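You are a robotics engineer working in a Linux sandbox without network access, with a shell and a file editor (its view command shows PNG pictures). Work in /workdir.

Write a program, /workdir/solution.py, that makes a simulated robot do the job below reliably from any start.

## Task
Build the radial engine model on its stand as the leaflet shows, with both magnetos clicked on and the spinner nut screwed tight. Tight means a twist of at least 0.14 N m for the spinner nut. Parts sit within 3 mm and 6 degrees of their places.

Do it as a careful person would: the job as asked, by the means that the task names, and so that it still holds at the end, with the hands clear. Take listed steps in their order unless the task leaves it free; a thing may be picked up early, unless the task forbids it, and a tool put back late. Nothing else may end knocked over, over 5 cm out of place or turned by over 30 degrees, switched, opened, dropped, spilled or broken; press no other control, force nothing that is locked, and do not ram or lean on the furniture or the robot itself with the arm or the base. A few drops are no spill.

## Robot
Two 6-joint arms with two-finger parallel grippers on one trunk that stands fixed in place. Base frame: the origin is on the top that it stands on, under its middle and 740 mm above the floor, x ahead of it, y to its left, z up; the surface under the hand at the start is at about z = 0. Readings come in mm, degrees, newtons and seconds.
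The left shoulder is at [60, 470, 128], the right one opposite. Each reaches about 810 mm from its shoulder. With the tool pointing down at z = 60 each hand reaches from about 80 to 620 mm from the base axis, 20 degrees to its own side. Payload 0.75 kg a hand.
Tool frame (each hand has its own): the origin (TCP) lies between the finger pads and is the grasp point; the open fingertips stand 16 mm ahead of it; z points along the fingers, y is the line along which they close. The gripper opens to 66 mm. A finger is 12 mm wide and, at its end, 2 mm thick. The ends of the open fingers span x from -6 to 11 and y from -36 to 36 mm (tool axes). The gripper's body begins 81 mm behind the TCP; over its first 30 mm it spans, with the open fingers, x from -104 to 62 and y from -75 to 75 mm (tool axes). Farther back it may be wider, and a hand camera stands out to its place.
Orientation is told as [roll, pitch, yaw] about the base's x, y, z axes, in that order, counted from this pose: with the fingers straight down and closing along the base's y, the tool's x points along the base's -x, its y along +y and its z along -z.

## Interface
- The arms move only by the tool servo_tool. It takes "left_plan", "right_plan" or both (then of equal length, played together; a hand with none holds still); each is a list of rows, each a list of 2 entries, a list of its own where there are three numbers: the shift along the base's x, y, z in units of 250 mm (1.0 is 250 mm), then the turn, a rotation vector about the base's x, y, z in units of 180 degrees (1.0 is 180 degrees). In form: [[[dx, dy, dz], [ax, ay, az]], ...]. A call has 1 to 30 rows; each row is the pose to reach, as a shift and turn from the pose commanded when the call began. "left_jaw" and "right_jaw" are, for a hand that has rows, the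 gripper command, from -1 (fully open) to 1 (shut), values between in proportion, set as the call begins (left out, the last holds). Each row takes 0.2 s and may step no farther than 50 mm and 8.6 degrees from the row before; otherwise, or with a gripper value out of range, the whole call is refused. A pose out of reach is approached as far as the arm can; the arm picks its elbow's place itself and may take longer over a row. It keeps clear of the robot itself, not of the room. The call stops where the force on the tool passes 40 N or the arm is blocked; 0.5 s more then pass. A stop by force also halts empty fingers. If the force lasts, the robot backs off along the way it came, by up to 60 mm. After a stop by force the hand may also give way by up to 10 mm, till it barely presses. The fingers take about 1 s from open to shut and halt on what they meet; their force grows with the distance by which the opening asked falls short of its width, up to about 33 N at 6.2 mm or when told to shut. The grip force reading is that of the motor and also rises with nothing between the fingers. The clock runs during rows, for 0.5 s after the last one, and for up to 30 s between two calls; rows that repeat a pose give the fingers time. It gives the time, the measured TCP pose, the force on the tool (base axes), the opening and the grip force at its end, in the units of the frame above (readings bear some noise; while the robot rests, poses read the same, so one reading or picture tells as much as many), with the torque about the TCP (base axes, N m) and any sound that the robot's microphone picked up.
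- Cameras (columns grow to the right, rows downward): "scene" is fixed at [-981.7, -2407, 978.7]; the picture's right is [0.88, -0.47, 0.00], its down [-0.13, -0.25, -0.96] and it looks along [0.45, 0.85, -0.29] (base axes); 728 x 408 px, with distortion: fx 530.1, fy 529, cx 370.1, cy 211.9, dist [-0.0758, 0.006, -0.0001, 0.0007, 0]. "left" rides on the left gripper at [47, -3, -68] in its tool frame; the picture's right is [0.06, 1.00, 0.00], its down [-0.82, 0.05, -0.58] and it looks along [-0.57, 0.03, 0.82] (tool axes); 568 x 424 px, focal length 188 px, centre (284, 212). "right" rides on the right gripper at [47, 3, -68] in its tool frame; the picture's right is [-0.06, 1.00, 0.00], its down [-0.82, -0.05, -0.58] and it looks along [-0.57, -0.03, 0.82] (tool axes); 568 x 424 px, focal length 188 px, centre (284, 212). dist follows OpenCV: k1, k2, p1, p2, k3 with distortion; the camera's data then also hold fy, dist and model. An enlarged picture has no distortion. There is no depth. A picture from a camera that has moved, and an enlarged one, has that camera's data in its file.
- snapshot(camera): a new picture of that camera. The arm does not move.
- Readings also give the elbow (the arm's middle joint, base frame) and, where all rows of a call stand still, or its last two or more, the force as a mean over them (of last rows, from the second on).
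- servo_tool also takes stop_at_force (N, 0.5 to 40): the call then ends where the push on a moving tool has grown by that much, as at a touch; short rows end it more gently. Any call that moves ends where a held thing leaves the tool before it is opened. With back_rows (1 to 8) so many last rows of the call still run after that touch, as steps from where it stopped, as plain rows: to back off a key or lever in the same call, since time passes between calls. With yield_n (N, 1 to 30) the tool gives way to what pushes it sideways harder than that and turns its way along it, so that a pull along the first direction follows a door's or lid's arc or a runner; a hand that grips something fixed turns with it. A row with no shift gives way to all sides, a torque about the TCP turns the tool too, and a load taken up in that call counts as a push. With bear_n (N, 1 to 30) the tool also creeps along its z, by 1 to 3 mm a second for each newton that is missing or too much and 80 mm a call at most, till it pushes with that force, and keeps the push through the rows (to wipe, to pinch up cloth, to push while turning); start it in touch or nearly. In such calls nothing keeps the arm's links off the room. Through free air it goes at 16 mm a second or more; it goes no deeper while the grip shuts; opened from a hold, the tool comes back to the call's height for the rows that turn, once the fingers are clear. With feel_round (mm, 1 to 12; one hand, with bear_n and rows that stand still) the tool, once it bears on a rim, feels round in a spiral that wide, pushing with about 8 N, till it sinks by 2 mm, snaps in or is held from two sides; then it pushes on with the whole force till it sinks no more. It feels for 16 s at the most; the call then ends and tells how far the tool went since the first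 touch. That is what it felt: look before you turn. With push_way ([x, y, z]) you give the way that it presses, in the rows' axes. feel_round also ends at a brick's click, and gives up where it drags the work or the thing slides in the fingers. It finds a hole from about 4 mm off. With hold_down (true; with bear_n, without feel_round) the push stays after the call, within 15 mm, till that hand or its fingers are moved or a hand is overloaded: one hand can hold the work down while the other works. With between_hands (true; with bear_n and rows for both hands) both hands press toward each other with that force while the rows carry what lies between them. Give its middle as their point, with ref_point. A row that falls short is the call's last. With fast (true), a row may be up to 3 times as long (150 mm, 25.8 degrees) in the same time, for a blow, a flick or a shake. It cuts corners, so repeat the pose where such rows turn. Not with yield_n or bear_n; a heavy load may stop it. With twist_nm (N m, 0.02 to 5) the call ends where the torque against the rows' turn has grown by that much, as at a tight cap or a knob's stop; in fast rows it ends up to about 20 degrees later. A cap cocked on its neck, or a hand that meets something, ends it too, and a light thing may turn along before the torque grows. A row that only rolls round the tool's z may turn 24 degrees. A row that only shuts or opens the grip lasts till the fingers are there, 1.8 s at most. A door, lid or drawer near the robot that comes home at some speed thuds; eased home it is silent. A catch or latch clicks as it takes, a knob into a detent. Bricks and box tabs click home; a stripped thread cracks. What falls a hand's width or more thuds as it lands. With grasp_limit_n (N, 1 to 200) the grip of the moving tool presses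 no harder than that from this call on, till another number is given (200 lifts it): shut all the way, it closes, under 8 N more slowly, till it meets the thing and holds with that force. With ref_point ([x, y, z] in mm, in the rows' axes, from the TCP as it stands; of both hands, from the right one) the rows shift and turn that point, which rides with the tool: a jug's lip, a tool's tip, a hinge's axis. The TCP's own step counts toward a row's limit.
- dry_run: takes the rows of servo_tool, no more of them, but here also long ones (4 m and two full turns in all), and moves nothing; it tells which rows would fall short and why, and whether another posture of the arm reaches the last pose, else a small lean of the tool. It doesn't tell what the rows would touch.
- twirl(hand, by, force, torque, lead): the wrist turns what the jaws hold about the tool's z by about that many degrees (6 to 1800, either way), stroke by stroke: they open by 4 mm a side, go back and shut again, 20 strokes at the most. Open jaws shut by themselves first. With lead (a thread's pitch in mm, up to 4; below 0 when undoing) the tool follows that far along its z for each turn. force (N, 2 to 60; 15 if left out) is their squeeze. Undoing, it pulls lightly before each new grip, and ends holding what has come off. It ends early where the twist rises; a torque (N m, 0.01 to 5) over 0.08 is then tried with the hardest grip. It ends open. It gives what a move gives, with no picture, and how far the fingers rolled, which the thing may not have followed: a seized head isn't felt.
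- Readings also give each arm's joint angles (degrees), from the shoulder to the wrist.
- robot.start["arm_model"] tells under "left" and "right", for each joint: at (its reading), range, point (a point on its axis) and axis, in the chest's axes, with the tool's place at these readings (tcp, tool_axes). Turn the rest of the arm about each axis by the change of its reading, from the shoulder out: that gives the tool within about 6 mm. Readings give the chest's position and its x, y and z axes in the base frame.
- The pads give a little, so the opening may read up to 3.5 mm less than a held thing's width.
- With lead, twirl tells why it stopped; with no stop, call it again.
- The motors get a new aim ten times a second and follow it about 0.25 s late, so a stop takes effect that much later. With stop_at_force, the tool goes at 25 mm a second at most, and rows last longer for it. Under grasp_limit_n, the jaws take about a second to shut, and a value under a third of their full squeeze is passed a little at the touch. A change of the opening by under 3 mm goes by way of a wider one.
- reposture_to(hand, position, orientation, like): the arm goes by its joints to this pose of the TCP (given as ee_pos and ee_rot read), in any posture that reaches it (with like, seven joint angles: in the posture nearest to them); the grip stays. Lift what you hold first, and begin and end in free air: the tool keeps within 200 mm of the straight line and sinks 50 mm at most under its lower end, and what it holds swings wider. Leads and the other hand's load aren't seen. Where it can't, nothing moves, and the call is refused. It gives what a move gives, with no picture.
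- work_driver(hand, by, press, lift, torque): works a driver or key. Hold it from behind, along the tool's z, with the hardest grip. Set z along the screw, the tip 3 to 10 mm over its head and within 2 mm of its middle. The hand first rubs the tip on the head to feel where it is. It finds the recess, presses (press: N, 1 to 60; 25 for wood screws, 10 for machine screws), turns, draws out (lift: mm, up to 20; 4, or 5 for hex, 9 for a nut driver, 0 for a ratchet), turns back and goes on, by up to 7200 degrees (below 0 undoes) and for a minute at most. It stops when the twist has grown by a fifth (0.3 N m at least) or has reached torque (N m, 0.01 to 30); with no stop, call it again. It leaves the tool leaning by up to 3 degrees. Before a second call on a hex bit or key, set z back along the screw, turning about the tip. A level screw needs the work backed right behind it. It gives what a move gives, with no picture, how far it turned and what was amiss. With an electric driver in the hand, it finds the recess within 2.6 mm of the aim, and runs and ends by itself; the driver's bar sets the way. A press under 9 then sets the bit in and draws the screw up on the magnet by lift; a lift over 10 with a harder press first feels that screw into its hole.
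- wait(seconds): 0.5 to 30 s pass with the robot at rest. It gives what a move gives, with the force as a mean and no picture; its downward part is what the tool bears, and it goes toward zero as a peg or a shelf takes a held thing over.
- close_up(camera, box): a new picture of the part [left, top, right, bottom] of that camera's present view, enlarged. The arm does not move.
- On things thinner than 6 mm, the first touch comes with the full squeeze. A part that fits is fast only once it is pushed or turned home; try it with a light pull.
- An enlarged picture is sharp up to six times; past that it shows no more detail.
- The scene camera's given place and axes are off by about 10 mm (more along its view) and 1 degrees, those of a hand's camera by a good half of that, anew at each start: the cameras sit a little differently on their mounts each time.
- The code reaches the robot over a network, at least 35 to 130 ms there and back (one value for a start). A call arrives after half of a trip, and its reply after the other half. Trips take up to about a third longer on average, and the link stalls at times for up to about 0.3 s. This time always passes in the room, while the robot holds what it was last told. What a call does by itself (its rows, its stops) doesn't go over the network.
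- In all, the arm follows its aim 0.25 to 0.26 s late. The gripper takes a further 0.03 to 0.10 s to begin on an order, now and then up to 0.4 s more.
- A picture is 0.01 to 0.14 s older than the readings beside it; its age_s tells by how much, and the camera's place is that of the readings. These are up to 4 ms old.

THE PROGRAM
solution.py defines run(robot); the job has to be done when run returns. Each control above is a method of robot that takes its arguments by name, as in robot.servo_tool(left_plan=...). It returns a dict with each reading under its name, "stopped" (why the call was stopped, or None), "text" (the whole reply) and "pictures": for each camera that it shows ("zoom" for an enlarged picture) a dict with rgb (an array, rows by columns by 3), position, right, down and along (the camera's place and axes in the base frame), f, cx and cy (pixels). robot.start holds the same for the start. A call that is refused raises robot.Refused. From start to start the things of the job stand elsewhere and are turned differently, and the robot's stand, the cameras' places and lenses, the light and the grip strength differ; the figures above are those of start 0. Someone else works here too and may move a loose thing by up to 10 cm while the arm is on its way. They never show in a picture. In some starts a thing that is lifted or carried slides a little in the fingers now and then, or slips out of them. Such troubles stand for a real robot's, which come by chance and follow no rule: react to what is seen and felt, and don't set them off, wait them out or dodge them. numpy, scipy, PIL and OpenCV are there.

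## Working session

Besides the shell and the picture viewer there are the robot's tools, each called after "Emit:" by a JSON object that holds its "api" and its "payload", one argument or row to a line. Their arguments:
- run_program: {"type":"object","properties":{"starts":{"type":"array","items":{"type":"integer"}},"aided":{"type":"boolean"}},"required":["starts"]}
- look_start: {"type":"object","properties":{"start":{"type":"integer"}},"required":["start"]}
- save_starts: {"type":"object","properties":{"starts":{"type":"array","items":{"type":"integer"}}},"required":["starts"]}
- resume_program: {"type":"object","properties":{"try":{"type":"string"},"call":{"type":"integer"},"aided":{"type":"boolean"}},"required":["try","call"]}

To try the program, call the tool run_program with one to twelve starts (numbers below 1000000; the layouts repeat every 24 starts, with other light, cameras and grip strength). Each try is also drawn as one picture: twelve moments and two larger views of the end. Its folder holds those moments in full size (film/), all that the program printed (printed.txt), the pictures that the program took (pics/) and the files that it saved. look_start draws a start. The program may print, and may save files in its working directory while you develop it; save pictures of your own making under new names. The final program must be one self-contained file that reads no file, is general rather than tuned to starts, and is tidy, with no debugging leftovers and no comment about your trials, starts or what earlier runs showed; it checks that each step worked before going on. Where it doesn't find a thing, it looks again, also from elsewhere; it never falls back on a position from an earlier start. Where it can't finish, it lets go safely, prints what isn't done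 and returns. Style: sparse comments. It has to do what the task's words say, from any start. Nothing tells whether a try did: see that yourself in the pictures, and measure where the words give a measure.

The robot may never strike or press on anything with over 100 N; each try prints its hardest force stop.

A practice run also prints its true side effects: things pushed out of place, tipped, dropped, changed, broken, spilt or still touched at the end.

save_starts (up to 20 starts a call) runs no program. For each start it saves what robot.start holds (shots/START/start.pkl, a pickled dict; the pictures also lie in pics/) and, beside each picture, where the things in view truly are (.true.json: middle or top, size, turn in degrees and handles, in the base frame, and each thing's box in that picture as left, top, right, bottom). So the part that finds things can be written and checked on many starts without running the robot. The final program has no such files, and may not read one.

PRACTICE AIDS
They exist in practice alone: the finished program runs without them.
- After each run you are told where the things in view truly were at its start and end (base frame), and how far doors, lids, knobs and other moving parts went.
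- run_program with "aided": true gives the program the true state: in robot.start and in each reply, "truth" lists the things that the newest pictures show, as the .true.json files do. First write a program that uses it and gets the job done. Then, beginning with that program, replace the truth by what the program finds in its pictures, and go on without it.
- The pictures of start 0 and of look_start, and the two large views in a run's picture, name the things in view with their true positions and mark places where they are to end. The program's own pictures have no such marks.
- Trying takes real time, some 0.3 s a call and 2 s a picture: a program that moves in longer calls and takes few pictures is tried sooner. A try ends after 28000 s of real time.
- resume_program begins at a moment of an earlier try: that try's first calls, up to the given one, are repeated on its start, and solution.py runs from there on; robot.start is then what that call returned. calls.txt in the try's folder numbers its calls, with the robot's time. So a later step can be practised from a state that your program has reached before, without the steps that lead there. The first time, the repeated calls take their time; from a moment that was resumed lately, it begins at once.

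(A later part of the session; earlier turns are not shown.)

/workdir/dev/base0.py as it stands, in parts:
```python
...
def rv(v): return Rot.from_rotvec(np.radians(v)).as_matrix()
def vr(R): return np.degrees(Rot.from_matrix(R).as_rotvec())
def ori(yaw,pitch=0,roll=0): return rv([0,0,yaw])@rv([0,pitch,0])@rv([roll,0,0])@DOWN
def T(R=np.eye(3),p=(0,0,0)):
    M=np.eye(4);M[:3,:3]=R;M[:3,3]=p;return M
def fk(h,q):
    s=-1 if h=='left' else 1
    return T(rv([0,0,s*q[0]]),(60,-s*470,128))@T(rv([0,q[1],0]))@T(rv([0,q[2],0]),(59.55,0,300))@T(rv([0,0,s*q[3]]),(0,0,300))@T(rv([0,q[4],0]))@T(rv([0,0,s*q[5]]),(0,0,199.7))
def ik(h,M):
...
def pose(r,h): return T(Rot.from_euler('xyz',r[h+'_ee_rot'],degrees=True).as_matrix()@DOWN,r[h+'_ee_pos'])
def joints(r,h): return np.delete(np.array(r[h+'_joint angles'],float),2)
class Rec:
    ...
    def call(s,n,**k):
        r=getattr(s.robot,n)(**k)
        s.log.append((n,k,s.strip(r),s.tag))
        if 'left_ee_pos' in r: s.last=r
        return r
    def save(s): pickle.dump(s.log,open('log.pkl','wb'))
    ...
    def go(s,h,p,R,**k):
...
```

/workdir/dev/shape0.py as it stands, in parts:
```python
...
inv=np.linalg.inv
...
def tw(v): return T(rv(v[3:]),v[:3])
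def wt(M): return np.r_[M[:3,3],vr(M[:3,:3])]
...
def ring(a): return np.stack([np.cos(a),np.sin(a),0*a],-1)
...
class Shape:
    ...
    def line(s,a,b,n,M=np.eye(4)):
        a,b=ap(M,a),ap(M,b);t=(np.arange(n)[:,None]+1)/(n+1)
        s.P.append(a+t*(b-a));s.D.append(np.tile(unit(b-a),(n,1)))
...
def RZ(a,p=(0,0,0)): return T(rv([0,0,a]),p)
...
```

View /workdir/dev/m.png

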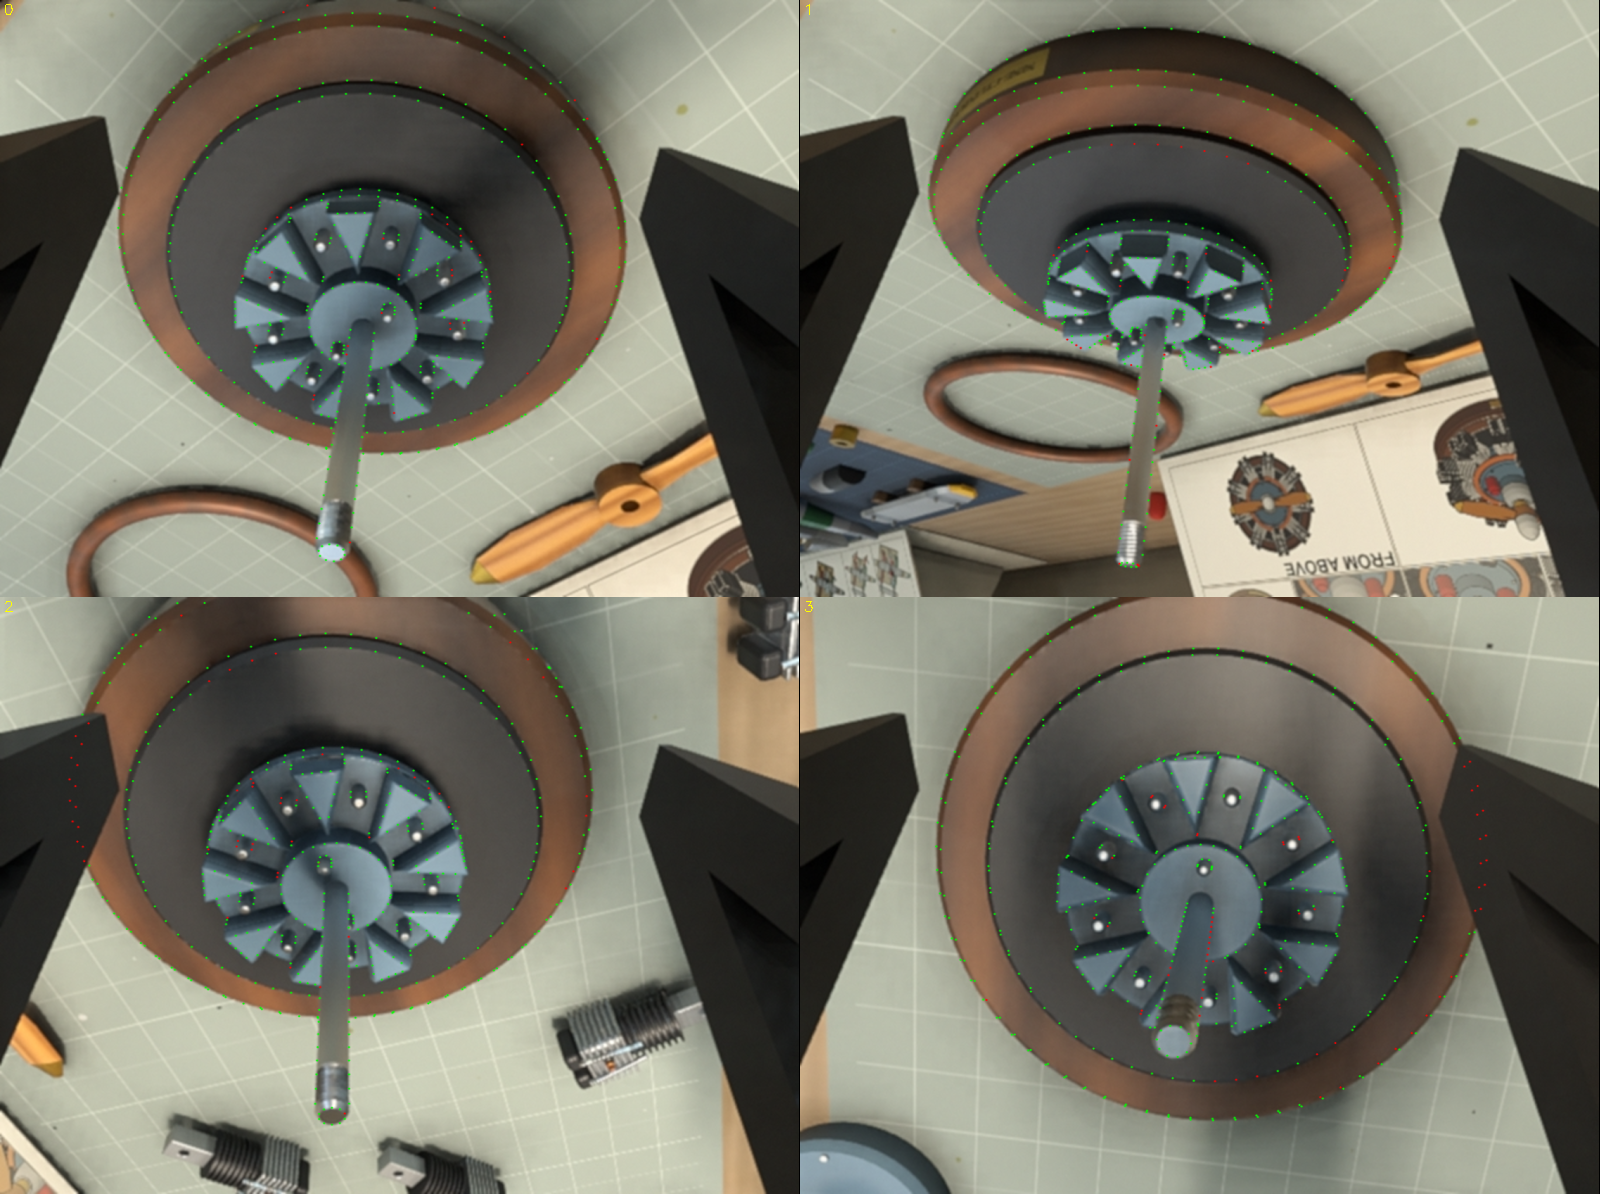

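```bash
cd /workdir/dev; cat > a7.py <<'E'
from shape0 import *
par,O=pickle.load(open('o6.pkl','rb'))
h='left'
Xr=np.array([wt(inv(pose(r,h))@C) for M,H,r,C in O]);print(Xr.mean(0),Xr.std(0))
X0=tw(Xr.mean(0))
def qq(r):
    q=ik(h,pose(r,h));return q
Q=[qq(o[2]) for o in O]
print((np.array(Q)-[joints(o[2],h) for o in O]).std(0))
dq=np.sign(np.diff(np.array([Q[0]]+Q),axis=0))
def grav(q):
    a=np.radians(q[1]+11.3);b=np.radians(q[1]+q[2]);M=fk(h,q);u=ring(np.radians(-q[0]));z=M[:3,2]
    w=z@u;side=z@np.cross(Z,u)
    return np.array([0,np.sin(a)+.55*np.sin(b)+.12*w,np.sin(b)+.22*w,side,w,0])
groups={'off':(6,3),'X':(6,[5,5,5,.5,.5,.5]),'S':(3,[1,1,1]),'tilt':(3,[3,2,2]),'flex':(6,2),'lash':(6,.3),'gain':(6,2),'Xbig':(3,4),'sin':(12,1),'len':(3,3)}
def run(use,show=False):
    sd=np.concatenate([np.ones(groups[k][0])*groups[k][1]*(1 if k in use else 1e-6) for k in groups]);sp=np.cumsum([g[0] for g in groups.values()])[:-1]
    def errs(v):
        p=dict(zip(groups,np.split(v*sd,sp)));E=[]
        S=tw(np.r_[0,0,p['tilt'],0])@RZ(-90+p['S'][2],(330+p['S'][0],130+p['S'][1],.5))
        for (M,H,r,C),q,d in zip(O,Q,dq):
            q1=q+p['off']+p['flex']*grav(q)+p['lash']*d+p['gain']*(q-[40,0,90,0,90,0])/100+p['sin'][:6]*np.sin(np.radians(q))+p['sin'][6:]*np.cos(np.radians(q))
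            A=fk(h,q1);A[:3,3]+=rv([0,0,-q1[0]])@(rv([0,q1[1],0])@[p['len'][2],0,p['len'][0]]+rv([0,q1[1]+q1[2],0])@[0,0,p['len'][1]])
            E.append(wt(inv(M)@inv(A@T(rv(p['Xbig']))@X0@tw(p['X']))@S))
        return np.array(E),p
    W=[np.linalg.cholesky(inv(inv(o[1])+np.diag([.1,.1,.1,.03,.03,.03])**2)).T for o in O]
    s=least_squares(lambda v:np.r_[np.concatenate([w@e for w,e in zip(W,errs(v)[0])]),v],np.zeros(len(sd)),max_nfev=8)
    E,p=errs(s.x);print(use,round(s.cost),E.std(0))
    if show:print({k:p[k] for k in use})
b=['off','X','S']
run(b);run(b+['flex'],1);run(b+['flex','tilt'],1);run(b+['flex','Xbig'],1);run(b+['flex','gain'],1);run(b+['flex','lash']);run(b+['flex','sin']);run(b+['flex','len']);run(b+['flex','tilt','Xbig','gain','lash','len'],1)
E
python3 a7.py
```

```text
[ 47.1   -2.59 -68.66 -28.04 -26.43  83.66] [0.37 0.47 0.21 0.1  0.12 0.04]
[0.04 0.05 0.06 0.05 0.06 0.05]
['off', 'X', 'S'] 205 [0.19 0.19 0.3  0.11 0.13 0.06]
['off', 'X', 'S', 'flex'] 136 [0.22 0.17 0.2  0.08 0.1  0.06]
{'off': array([-1.66,  0.06,  0.44,  2.87,  1.34,  1.38]), 'X': array([ 1.33,  1.73,  1.41, -0.92,  0.23,  0.1 ]), 'S': array([-0.99,  1.03,  0.82]), 'flex': array([-0.  , -0.07, -0.2 , -0.44, -0.18, -0.  ])}
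['off', 'X', 'S', 'flex', 'tilt'] 73 [0.17 0.15 0.15 0.07 0.07 0.05]
{'off': array([-1.72,  0.21,  0.21,  2.94,  1.46,  1.46]), 'X': array([ 1.33,  2.  ,  1.11, -0.87,  0.21,  0.08]), 'S': array([-1.34,  1.44,  0.96]), 'flex': array([ 0.  , -0.03, -0.07, -0.33, -0.22,  0.  ]), 'tilt': array([0.95, 0.07, 0.29])}
['off', 'X', 'S', 'flex', 'Xbig'] 135 [0.22 0.17 0.2  0.08 0.1  0.06]
{'off': array([-1.66,  0.06,  0.44,  2.87,  1.34,  0.5 ]), 'X': array([ 1.63,  2.95,  1.46, -0.06,  0.04, -0.01]), 'S': array([-0.99,  1.03,  0.82]), 'flex': array([-0.  , -0.07, -0.2 , -0.44, -0.18,  0.  ]), 'Xbig': array([-0.29, -0.84, -0.9 ])}
['off', 'X', 'S', 'flex', 'gain'] 116 [0.21 0.16 0.19 0.07 0.09 0.06]
{'off': array([-1.69, -0.19,  0.28,  2.86,  1.56,  1.4 ]), 'X': array([ 1.29,  1.49,  2.47, -0.92,  0.23,  0.1 ]), 'S': array([-0.8 ,  0.79,  0.82]), 'flex': array([-0.  ,  0.26, -0.27, -1.18, -0.3 , -0.  ]), 'gain': array([ 0.33, -0.09,  0.47, -1.19,  0.03,  0.02])}
['off', 'X', 'S', 'flex', 'lash'] 134 [0.22 0.17 0.2  0.08 0.1  0.06]
['off', 'X', 'S', 'flex', 'sin'] 105 [0.19 0.15 0.18 0.07 0.09 0.06]
['off', 'X', 'S', 'flex', 'len'] 125 [0.23 0.18 0.18 0.08 0.09 0.06]
['off', 'X', 'S', 'flex', 'tilt', 'Xbig', 'gain', 'lash', 'len'] 64 [0.15 0.15 0.15 0.07 0.08 0.05]
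{'off': array([-1.72,  0.17,  0.09,  2.94,  1.55,  0.54]), 'X': array([ 1.53,  2.91,  1.84, -0.06,  0.03, -0.01]), 'S': array([-0.74,  0.69,  0.97]), 'flex': array([-0.  , -0.08, -0.  , -0.56, -0.47, -0.  ]), 'tilt': array([1.83, 0.04, 0.27]), 'Xbig': array([-0.25, -0.8 , -0.96]), 'gain': array([-0.01, -0.03, -0.15, -0.36, -0.43,  0.  ]), 'lash': array([ 0.01, -0.01,  0.  ,  0.  ,  0.  ,  0.  ]), 'len': array([0.81, 0.76, 0.18])}
```

```bash
cd /workdir/dev; cat > plot.py <<'E'
import numpy as np,cv2
def plot(rows,out='m.png',W=1400,H=150):
    ims=[]
    for ys in rows:
        im=np.full((H,W,3),255,np.uint8);lo=min(np.nanmin(y) for y in ys);hi=max(np.nanmax(y) for y in ys)+1e-9
        Y=lambda v:H-5-(np.asarray(v)-lo)/(hi-lo)*(H-10)
        cv2.line(im,(0,int(Y(0))),(W,int(Y(0))),(200,200,200))
        for y,c in zip(ys,[(0,0,0),(0,0,255),(255,0,0),(0,160,0)]):
            cv2.polylines(im,[np.c_[np.linspace(50,W-5,len(y)),Y(y)].astype(np.int32)],False,c,1,cv2.LINE_AA)
        cv2.putText(im,'%.2f'%hi,(0,12),0,.4,(0,0,0));cv2.putText(im,'%.2f'%lo,(0,H-4),0,.4,(0,0,0));im[-1]=0;ims.append(im)
    cv2.imwrite(out,np.vstack(ims))
E
cat > a8.py <<'E'
from shape0 import *
from plot import plot
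L=pickle.load(open('../runs/006_start3/log.pkl','rb'));h='left'
C=pose(L[0][2],h);print(L[0][2]['left_ee_rot']);E=[];V=[];TQ=[];q0=ik(h,C)
for n,k,r,t in L[1:]:
    if 'left_ee_pos' not in r:continue
    if 'left_plan' in k:
        d,a=k['left_plan'][-1];C=T(rv(np.array(a)*180)@C[:3,:3],C[:3,3]+np.array(d)*250)
    q=ik(h,pose(r,h));E.append(ik(h,C)-q);V.append(np.clip(q-q0,-.2,.2));q0=q
    A=fk(h,q);J=np.array([np.r_[(fk(h,q+.01*e)[:3,3]-A[:3,3])/1000/np.radians(.01),vr(fk(h,q+.01*e)[:3,:3]@A[:3,:3].T)/.01] for e in np.eye(6)])
    TQ.append(-J@np.r_[r['left_force'],r['left_wrist_torque']])
E,V,TQ=map(np.array,(E,V,TQ))
F=[np.polyfit(TQ[:245,j],E[:245,j],1) for j in range(6)];print(np.array(F))
plot([[E[:,j],V[:,j],np.polyval(F[j],TQ[:,j])] for j in range(6)])
E
python3 a8.py
```

```text
[0.6, 0.9, -0.2]
[[ 0.77  0.39]
 [-0.16  0.32]
 [ 0.26 -0.05]
 [-0.23 -0.61]
 [-0.09 -0.41]
 [ 4.32  0.6 ]]
```

View /workdir/dev/m.png

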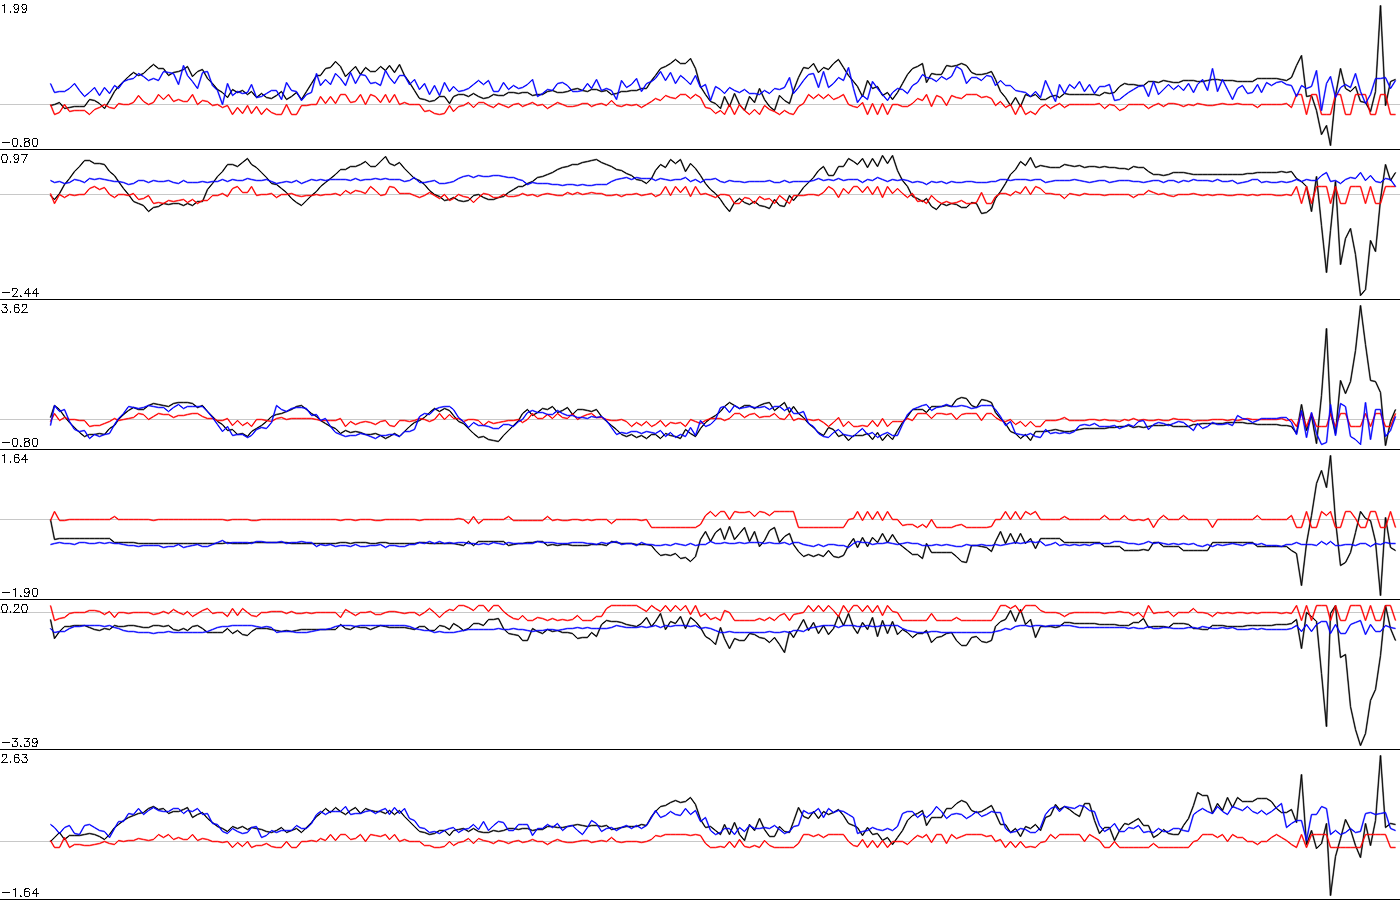

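```bash
cd /workdir/dev; cat > a9.py <<'E'
from shape0 import *
L=pickle.load(open('../runs/006_start3/log.pkl','rb'));h='left'
C0=pose(L[0][2],h);D=[];q0=ik(h,C0);dR=np.eye(3);dp=np.zeros(3)
for n,k,r,t in L[1:]:
    if 'left_plan' in k:
        d,a=k['left_plan'][-1];dR=rv(np.array(a)*180)@dR;dp=dp+np.array(d)*250
        q=ik(h,pose(r,h));D.append((dR,dp,q,q-q0,t));q0=q
def grav(q):
    a=np.radians(q[1]+11.3);b=np.radians(q[1]+q[2]);M=fk(h,q);u=ring(np.radians(-q[0]));z=M[:3,2]
    w=z@u;side=z@np.cross(Z,u)
    return np.array([0,np.sin(a)+.55*np.sin(b)+.12*w,np.sin(b)+.22*w,side,w,0])
G=[grav(d[2]) for d in D]
def res(v,sel):
    o=[]
    for (dR,dp,q,dq,t),g in zip(D,G):
        if sel(t):
            c=ik(h,T(dR@rv(v[3:6])@C0[:3,:3],C0[:3,3]+dp+v[:3]))
            o.append((c-q-v[6:12]*np.sign(dq)-v[12:18]*g)*(abs(dq)>(1.2 if t=='view' else .12)))
    return np.array(o)
for sel in (lambda t:t=='view'),(lambda t:t in('view','step0','step1','step4')):
    s=least_squares(lambda v:np.r_[res(v,sel).ravel(),v*.003],np.zeros(18),max_nfev=5);print(s.x.reshape(3,6),res(s.x,sel).std(0))
print(res(s.x,lambda t:t=='view'))
E
python3 a9.py
```

```text
[[ 0.4  -0.25  6.66 -0.81 -0.84 -0.1 ]
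 [ 0.24  0.55  0.39  0.17  0.09  0.31]
 [ 0.   -0.9  -0.57 -0.62 -0.37  0.  ]] [0.13 0.16 0.17 0.08 0.2  0.2 ]
[[ 0.65 -0.55  6.64 -0.76 -0.78 -0.01]
 [ 0.23  0.5   0.43  0.11  0.1   0.28]
 [ 0.   -0.83 -0.61 -0.69 -0.49  0.  ]] [0.08 0.08 0.09 0.07 0.11 0.12]
[[ 0.09 -0.12 -0.03 -0.    0.12  0.26]
 [-0.1   0.2   0.1  -0.03 -0.12 -0.08]
 [ 0.06  0.11 -0.09 -0.07  0.14  0.05]
 [-0.01  0.02 -0.08  0.    0.03  0.09]
 [-0.    0.35 -0.37  0.    0.07 -0.11]
 [ 0.04  0.01  0.09  0.   -0.28 -0.02]
 [ 0.16  0.14  0.03 -0.   -0.02  0.43]
 [-0.16  0.04 -0.55  0.16  0.54 -0.18]
 [-0.07  0.08  0.09 -0.1  -0.09  0.14]
 [ 0.01 -0.3  -0.07 -0.02 -0.04 -0.16]
 [-0.06  0.07 -0.3  -0.08  0.34  0.11]
 [ 0.14  0.06  0.11 -0.   -0.21  0.21]
 [ 0.08  0.19  0.   -0.    0.    0.11]
 [ 0.    0.01  0.05 -0.    0.22 -0.08]
 [-0.02 -0.34  0.21 -0.1  -0.1   0.32]
 [-0.05  0.16 -0.21  0.16  0.13 -0.05]
 [-0.04 -0.06 -0.11 -0.05  0.02  0.01]
 [ 0.55  0.28  0.08 -0.41  0.05  0.75]
 [-0.17 -0.13 -0.21  0.05  0.32 -0.01]
 [ 0.16 -0.01 -0.01 -0.1  -0.05  0.34]
 [ 0.    0.02 -0.12  0.   -0.23  0.  ]]
```

```bash
cd /workdir; cat dev/base0.py > solution.py; cat >> solution.py <<'E'
def run(robot):
    R=Rec(robot);h='left'
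    try:
        R.go('right',[330,-420,200],ori(0))
        R.go('left',[330,120,190],ori(-30))
        c=[joints(R.last,h)+[0,-.8,-.6,0,0,0]]
        def jm(D):
            A=fk(h,c[0]);P=[fk(h,c[0]+d) for d in D];c[0]=c[0]+D[-1]
            R.call('servo_tool',left_plan=[[list((M[:3,3]-A[:3,3])/250),list(vr(M[:3,:3]@A[:3,:3].T)/180)] for M in P]);R.log[-1][2]['cmd']=c[0]
        s=np.array([1,1,-1,1,1,1.])
        R.tag='small'
        for sg in(1,-1):
            for i in range(18): jm([sg*.1*s])
        rng=np.random.default_rng(0)
        for tag,amp,path in(('A',2,[1,0]),('B',2,[1,1,.5,.25,.1,0]),('C',1.2,[1,1,-.8,-.8,.6,.6,-.45,-.45,.3,.3,-.15,-.15,0])):
            R.tag=tag;o=np.zeros(6)
            for i in range(14):
                n=rng.normal(0,.15,6)*(i>4);d=n-o;o=n
                jm([d-amp*s*k for k in path])
            R.tag=tag+'w';R.call('wait',seconds=.5);R.log[-1][2]['cmd']=c[0];R.call('wait',seconds=5);R.log[-1][2]['cmd']=c[0]
    finally: R.save()
E
cat > dev/a10.py <<'E'
from shape0 import *
import sys
for run in sys.argv[1:]:
  L=pickle.load(open(run+'/log.pkl','rb'));h='left'
  Q=lambda tag:np.array([ik(h,pose(r,h))-r['cmd'] for n,k,r,t in L if t==tag])
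  q=np.array([ik(h,pose(r,h)) for n,k,r,t in L if t=='small'])
  for j in range(6):print(j,' '.join('%d'%x for x in np.diff(q[:,j])*100))
  for t in 'ABC':
    e=Q(t);print(t,e[1:].mean(0),'rep',e[1:5].std(0),'var',e[5:].std(0),'creep',Q(t+'w')[0]-e[-1],Q(t+'w')[1]-e[-1])
    x=np.array([pose(r,h)[:3,3]-fk(h,r['cmd'])[:3,3] for n,k,r,tt in L if tt==t]);print('   xyz',x[1:5].std(0),x[5:].std(0))
E
```

```text
(no output)
```

Emit:
{"api": "run_program", "payload": {
  "starts": [3,30]
}}

```text
start 3: the program ran to its end; ended at 142 s after 86 calls; force stops 0; side effects: none; picture: runs/007_start3/film.png
truly, at the start (base frame, mm): engine stand middle [330.0, 130.0, 69.0], turned -90.0 degrees; exhaust ring middle [430.0, -80.0, 6.0], turned -90.0 degrees; engine cylinder middle [150.0, 101.0, 15.0], turned -3.0 degrees; engine cylinder middle [231.0, 271.0, 15.0], turned 13.0 degrees; engine cylinder middle [134.0, 179.0, 15.0], turned 25.0 degrees; engine cylinder middle [345.0, 358.0, 15.0], turned 130.0 degrees; engine cylinder middle [296.0, 566.0, 15.0], turned 157.0 degrees; engine cylinder middle [440.0, 305.0, 15.0], turned 131.0 degrees; engine cylinder middle [129.0, 354.0, 15.0], turned -175.0 degrees; engine cylinder middle [580.0, 480.0, 15.0], turned -109.0 degrees; engine cylinder middle [331.0, 475.0, 15.0], turned -37.0 degrees; front crankcase middle [201.0, -34.0, 15.0], turned -174.0 degrees; ignition ring middle [253.0, -163.0, 10.0], turned -87.0 degrees; gear housing middle [230.0, 461.0, 11.0], turned 165.0 degrees; brass spacer middle [363.0, -252.0, 6.0], turned 134.0 degrees; wooden propeller middle [499.0, 129.0, 7.0], turned -88.0 degrees
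truly, at the end (base frame, mm): engine stand middle [330.0, 130.0, 69.0], turned -90.0 degrees; exhaust ring middle [430.0, -80.0, 6.0], turned -90.0 degrees; engine cylinder middle [150.0, 101.0, 15.0], turned -3.0 degrees; engine cylinder middle [231.0, 271.0, 15.0], turned 13.0 degrees; engine cylinder middle [134.0, 179.0, 15.0], turned 25.0 degrees; engine cylinder middle [345.0, 358.0, 15.0], turned 130.0 degrees; engine cylinder middle [296.0, 566.0, 15.0], turned 157.0 degrees; engine cylinder middle [440.0, 305.0, 15.0], turned 131.0 degrees; engine cylinder middle [129.0, 354.0, 15.0], turned -175.0 degrees; engine cylinder middle [580.0, 480.0, 15.0], turned -109.0 degrees; engine cylinder middle [331.0, 475.0, 15.0], turned -37.0 degrees; front crankcase middle [201.0, -34.0, 15.0], turned -174.0 degrees; ignition ring middle [253.0, -163.0, 10.0], turned -87.0 degrees; gear housing middle [230.0, 461.0, 11.0], turned 165.0 degrees; brass spacer middle [363.0, -252.0, 6.0], turned 134.0 degrees; wooden propeller middle [499.0, 129.0, 7.0], turned -88.0 degrees

start 30: the program ran to its end; ended at 139 s after 86 calls; force stops 0; side effects: none; picture: runs/007_start30/film.png
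truly, at the start (base frame, mm): engine stand middle [280.0, 30.0, 69.0], turned -90.0 degrees; exhaust ring middle [380.0, -180.0, 6.0], turned -90.0 degrees; engine cylinder middle [218.0, 179.0, 15.0], turned 176.0 degrees; engine cylinder middle [158.0, -20.0, 15.0], turned -95.0 degrees; engine cylinder middle [126.0, 291.0, 15.0], turned -3.0 degrees; engine cylinder middle [265.0, 271.0, 15.0], turned -84.0 degrees; engine cylinder middle [422.0, 345.0, 15.0], turned 175.0 degrees; engine cylinder middle [335.0, 158.0, 15.0], turned 165.0 degrees; engine cylinder middle [549.0, 322.0, 15.0], turned 65.0 degrees; engine cylinder middle [419.0, 239.0, 15.0], turned 19.0 degrees; front crankcase middle [229.0, -141.0, 15.0], turned -84.0 degrees; ignition ring middle [145.0, -265.0, 10.0], turned -91.0 degrees; gear housing middle [219.0, 378.0, 11.0], turned 147.0 degrees; brass spacer middle [369.0, -294.0, 6.0], turned 15.0 degrees; wooden propeller middle [435.0, 88.0, 7.0], turned -90.0 degrees; magneto middle [511.0, -338.0, 11.0], turned -87.0 degrees
truly, at the end (base frame, mm): engine stand middle [280.0, 30.0, 69.0], turned -90.0 degrees; exhaust ring middle [380.0, -180.0, 6.0], turned -90.0 degrees; engine cylinder middle [218.0, 179.0, 15.0], turned 176.0 degrees; engine cylinder middle [158.0, -20.0, 15.0], turned -95.0 degrees; engine cylinder middle [126.0, 291.0, 15.0], turned -3.0 degrees; engine cylinder middle [265.0, 271.0, 15.0], turned -84.0 degrees; engine cylinder middle [422.0, 345.0, 15.0], turned 175.0 degrees; engine cylinder middle [335.0, 158.0, 15.0], turned 165.0 degrees; engine cylinder middle [549.0, 322.0, 15.0], turned 65.0 degrees; engine cylinder middle [419.0, 239.0, 15.0], turned 19.0 degrees; front crankcase middle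 [229.0, -141.0, 15.0], turned -84.0 degrees; ignition ring middle [145.0, -265.0, 10.0], turned -91.0 degrees; gear housing middle [219.0, 378.0, 11.0], turned 147.0 degrees; brass spacer middle [369.0, -294.0, 6.0], turned 15.0 degrees; wooden propeller middle [435.0, 88.0, 7.0], turned -90.0 degrees; magneto middle [511.0, -338.0, 11.0], turned -87.0 degrees
```

```bash
cd /workdir/dev; python3 a10.py $(ls -d ../runs/* | tail -2)
```

```text
0 6 1 21 -1 15 15 3 17 -3 10 6 13 10 10 9 15 -3 1 3 -1 0 1 -15 -7 -11 -11 -12 -3 -15 -4 -18 -1 -5 -22 -12
1 4 0 2 26 4 9 3 6 23 8 1 21 35 2 28 5 -1 0 -1 6 -3 0 -10 8 -4 -1 -2 1 -4 -4 -1 -30 -6 -3 1
2 -8 1 -4 -19 -5 -19 -3 -17 -11 -17 0 -5 -50 5 -35 -6 2 0 2 -15 3 -1 13 18 19 0 4 22 10 4 -1 33 8 7 -6
3 1 0 0 26 0 0 20 0 20 0 22 0 21 0 21 0 9 0 -9 3 -13 -3 0 -20 3 0 0 -22 0 -22 0 -33 -9 3 0
4 -18 -1 1 57 0 9 23 10 11 9 0 5 38 -8 30 0 -4 0 3 17 -4 -8 -3 -72 -6 1 -1 -24 -5 -1 3 -53 2 5 4
5 5 -8 1 -1 15 15 3 18 -3 10 6 13 10 10 10 5 -3 1 3 -1 0 1 -5 -8 -11 -1 -12 -4 -15 -3 -8 -50 5 -22 -11
A [-0.24  0.67  1.04 -0.23 -0.61 -0.84] rep [0.11 0.06 0.2  0.06 0.18 0.19] var [0.14 0.19 0.38 0.17 0.23 0.16] creep [-0.01  0.12 -0.09  0.28 -0.15 -0.02] [ 0.03  0.1  -0.06  0.24 -0.25  0.02]
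   xyz [0.49 0.43 0.85] [0.67 1.01 0.76]
B [-0.22  0.57  1.09 -0.17 -0.67 -0.74] rep [0.02 0.11 0.14 0.03 0.16 0.07] var [0.07 0.17 0.28 0.09 0.18 0.08] creep [ 0.02  0.1  -0.15  0.04  0.14  0.02] [ 0.01  0.11 -0.26  0.09  0.11  0.01]
   xyz [0.15 0.25 0.18] [0.3  0.62 0.36]
C [-0.03  1.32  0.56  0.   -0.48 -0.54] rep [0.1  0.31 0.17 0.09 0.14 0.08] var [0.11 0.11 0.15 0.07 0.19 0.1 ] creep [ 0.02 -0.07  0.1  -0.04 -0.12  0.02] [ 0.05 -0.11  0.14 -0.04 -0.12 -0.05]
   xyz [1.06 0.94 1.53] [0.69 0.7  0.73]
0 10 5 9 15 15 16 15 8 3 4 0 19 17 18 0 0 5 6 0 -2 -2 -10 0 -1 -10 -19 -8 -5 -4 -3 -7 -17 0 -16 -20
1 -2 33 3 -2 9 30 4 14 7 0 16 12 11 10 3 6 -1 3 1 5 4 -1 1 1 -5 5 -1 -2 0 -3 -1 3 -13 0 1
2 22 6 -2 0 -8 -23 -7 -17 0 0 -28 -11 -5 -12 0 -3 0 -4 4 -13 -7 6 -5 -1 5 -10 30 10 0 15 2 -7 42 4 -4
3 3 34 3 0 -5 2 0 8 48 0 7 -5 4 26 22 8 0 0 0 0 3 -4 -52 0 -4 0 -2 -4 -9 -53 0 0 -13 0 0
4 -10 43 8 2 11 24 2 20 4 0 29 11 2 12 -1 15 0 1 -6 8 11 -12 -16 0 -9 5 -60 -17 2 -11 0 3 -34 -3 2
5 0 4 9 15 15 17 15 18 2 4 0 0 27 18 0 0 15 6 0 -2 -2 -20 -1 -1 -10 -19 -9 -6 -4 -3 -7 -17 0 -36 -20
A [ 0.05  0.69  1.5  -0.19  0.07 -0.27] rep [0.15 0.1  0.2  0.09 0.18 0.16] var [0.12 0.17 0.32 0.09 0.17 0.16] creep [ 0.06  0.08 -0.08  0.04  0.09  0.06] [ 0.14  0.14 -0.25  0.    0.11  0.04]
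   xyz [0.86 0.35 0.45] [1.14 0.55 0.57]
B [ 0.05  0.82  1.32 -0.19  0.05 -0.12] rep [0.08 0.08 0.19 0.14 0.11 0.16] var [0.09 0.14 0.23 0.1  0.19 0.11] creep [ 0.04  0.02 -0.05  0.    0.03  0.04] [ 0.09  0.08 -0.19 -0.04  0.02  0.09]
   xyz [0.41 0.3  0.39] [0.47 0.52 0.52]
C [ 0.3   1.59  0.83  0.03  0.27 -0.01] rep [0.16 0.11 0.25 0.09 0.2  0.12] var [0.11 0.17 0.26 0.11 0.21 0.12] creep [-0.01 -0.02  0.01 -0.    0.01 -0.01] [-0.01 -0.06  0.03 -0.04 -0.06 -0.01]
   xyz [1.08 0.94 1.15] [0.94 0.84 0.59]
```

```bash
cd /workdir; stat -c '%w %y %n' runs/007*/solution.py runs/007*/log.pkl runs/007*/film.png runs/006*/solution.py runs/006*/log.pkl runs/006*/film.png | cut -c12-19,47-55,72-
```

```text
15:41:08 15:41:08 runs/007_start3/solution.py
15:41:08 15:41:08 runs/007_start30/solution.py
15:42:09 15:42:09 runs/007_start3/log.pkl
15:42:10 15:42:10 runs/007_start30/log.pkl
15:42:17 00:00:00 runs/007_start3/film.png
15:42:17 00:00:00 runs/007_start30/film.png
15:31:38 15:31:38 runs/006_start3/solution.py
15:34:40 15:34:40 runs/006_start3/log.pkl
15:34:52 00:00:00 runs/006_start3/film.png
```

```bash
cd /workdir/dev; sed -e '/^run(b)/d' -e '/^print/d' a7.py > a7b.py; cat >> a7b.py <<'E'
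def mix(o,wp,wr):
    A=[pose(o[2],h),o[3]@inv(X0),fk(h,joints(o[2],h))]
    return ik(h,T(Rot.from_matrix([a[:3,:3] for a in A]).mean(wr).as_matrix(),np.average([a[:3,3] for a in A],0,wp)))
for wp,wr in[((0,1,0),(0,1,0)),((0,0,1),(0,0,1)),((1,0,0),(0,1,0)),((1,0,0),(0,0,1)),((3,0,1),(1,1,1))]:
    Q=[mix(o,wp,wr) for o in O];print(wp,wr,end='');run(b+['flex','tilt'])
print(np.c_[Xr-Xr.mean(0),np.array(Q)[:,[0,5]]][:12])
E
python3 a7b.py
```

```text
[ 47.1   -2.59 -68.66 -28.04 -26.43  83.66] [0.37 0.47 0.21 0.1  0.12 0.04]
(0, 1, 0) (0, 1, 0)['off', 'X', 'S', 'flex', 'tilt'] 53 [0.13 0.11 0.12 0.05 0.05 0.04]
(0, 0, 1) (0, 0, 1)['off', 'X', 'S', 'flex', 'tilt'] 179 [0.29 0.24 0.26 0.06 0.08 0.06]
(1, 0, 0) (0, 1, 0)['off', 'X', 'S', 'flex', 'tilt'] 55 [0.13 0.11 0.14 0.06 0.06 0.04]
(1, 0, 0) (0, 0, 1)['off', 'X', 'S', 'flex', 'tilt'] 97 [0.18 0.18 0.17 0.06 0.08 0.06]
(3, 0, 1) (1, 1, 1)['off', 'X', 'S', 'flex', 'tilt'] 61 [0.14 0.13 0.15 0.06 0.07 0.04]
[[ -0.27   0.51  -0.17   0.03   0.1    0.07  51.6    2.14]
 [  0.16   0.49   0.14   0.04   0.06   0.07  54.22   5.21]
 [  0.02   0.38  -0.4    0.02   0.12   0.03  51.69   1.9 ]
 [ -0.22   0.1   -0.07  -0.05   0.07   0.02  61.56  51.43]
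 [ -0.76  -0.15   0.06  -0.14   0.05   0.07  64.74  95.13]
 [ -0.55  -0.47  -0.24  -0.17   0.    -0.01  61.93 131.37]
 [ -0.03  -0.69  -0.09  -0.13  -0.22  -0.03  55.26 164.76]
 [ -0.36  -0.43  -0.08  -0.13   0.02  -0.05  43.72 100.56]
 [ -0.37   0.29  -0.07  -0.11   0.06  -0.04  45.02  47.83]
 [  0.49   0.3    0.37   0.15   0.01   0.04  53.37 -37.79]
 [  0.39   0.01   0.33   0.15   0.04  -0.04  42.3  -48.  ]
 [  0.34  -0.11   0.14   0.19  -0.08  -0.04  38.09 -91.9 ]]
```

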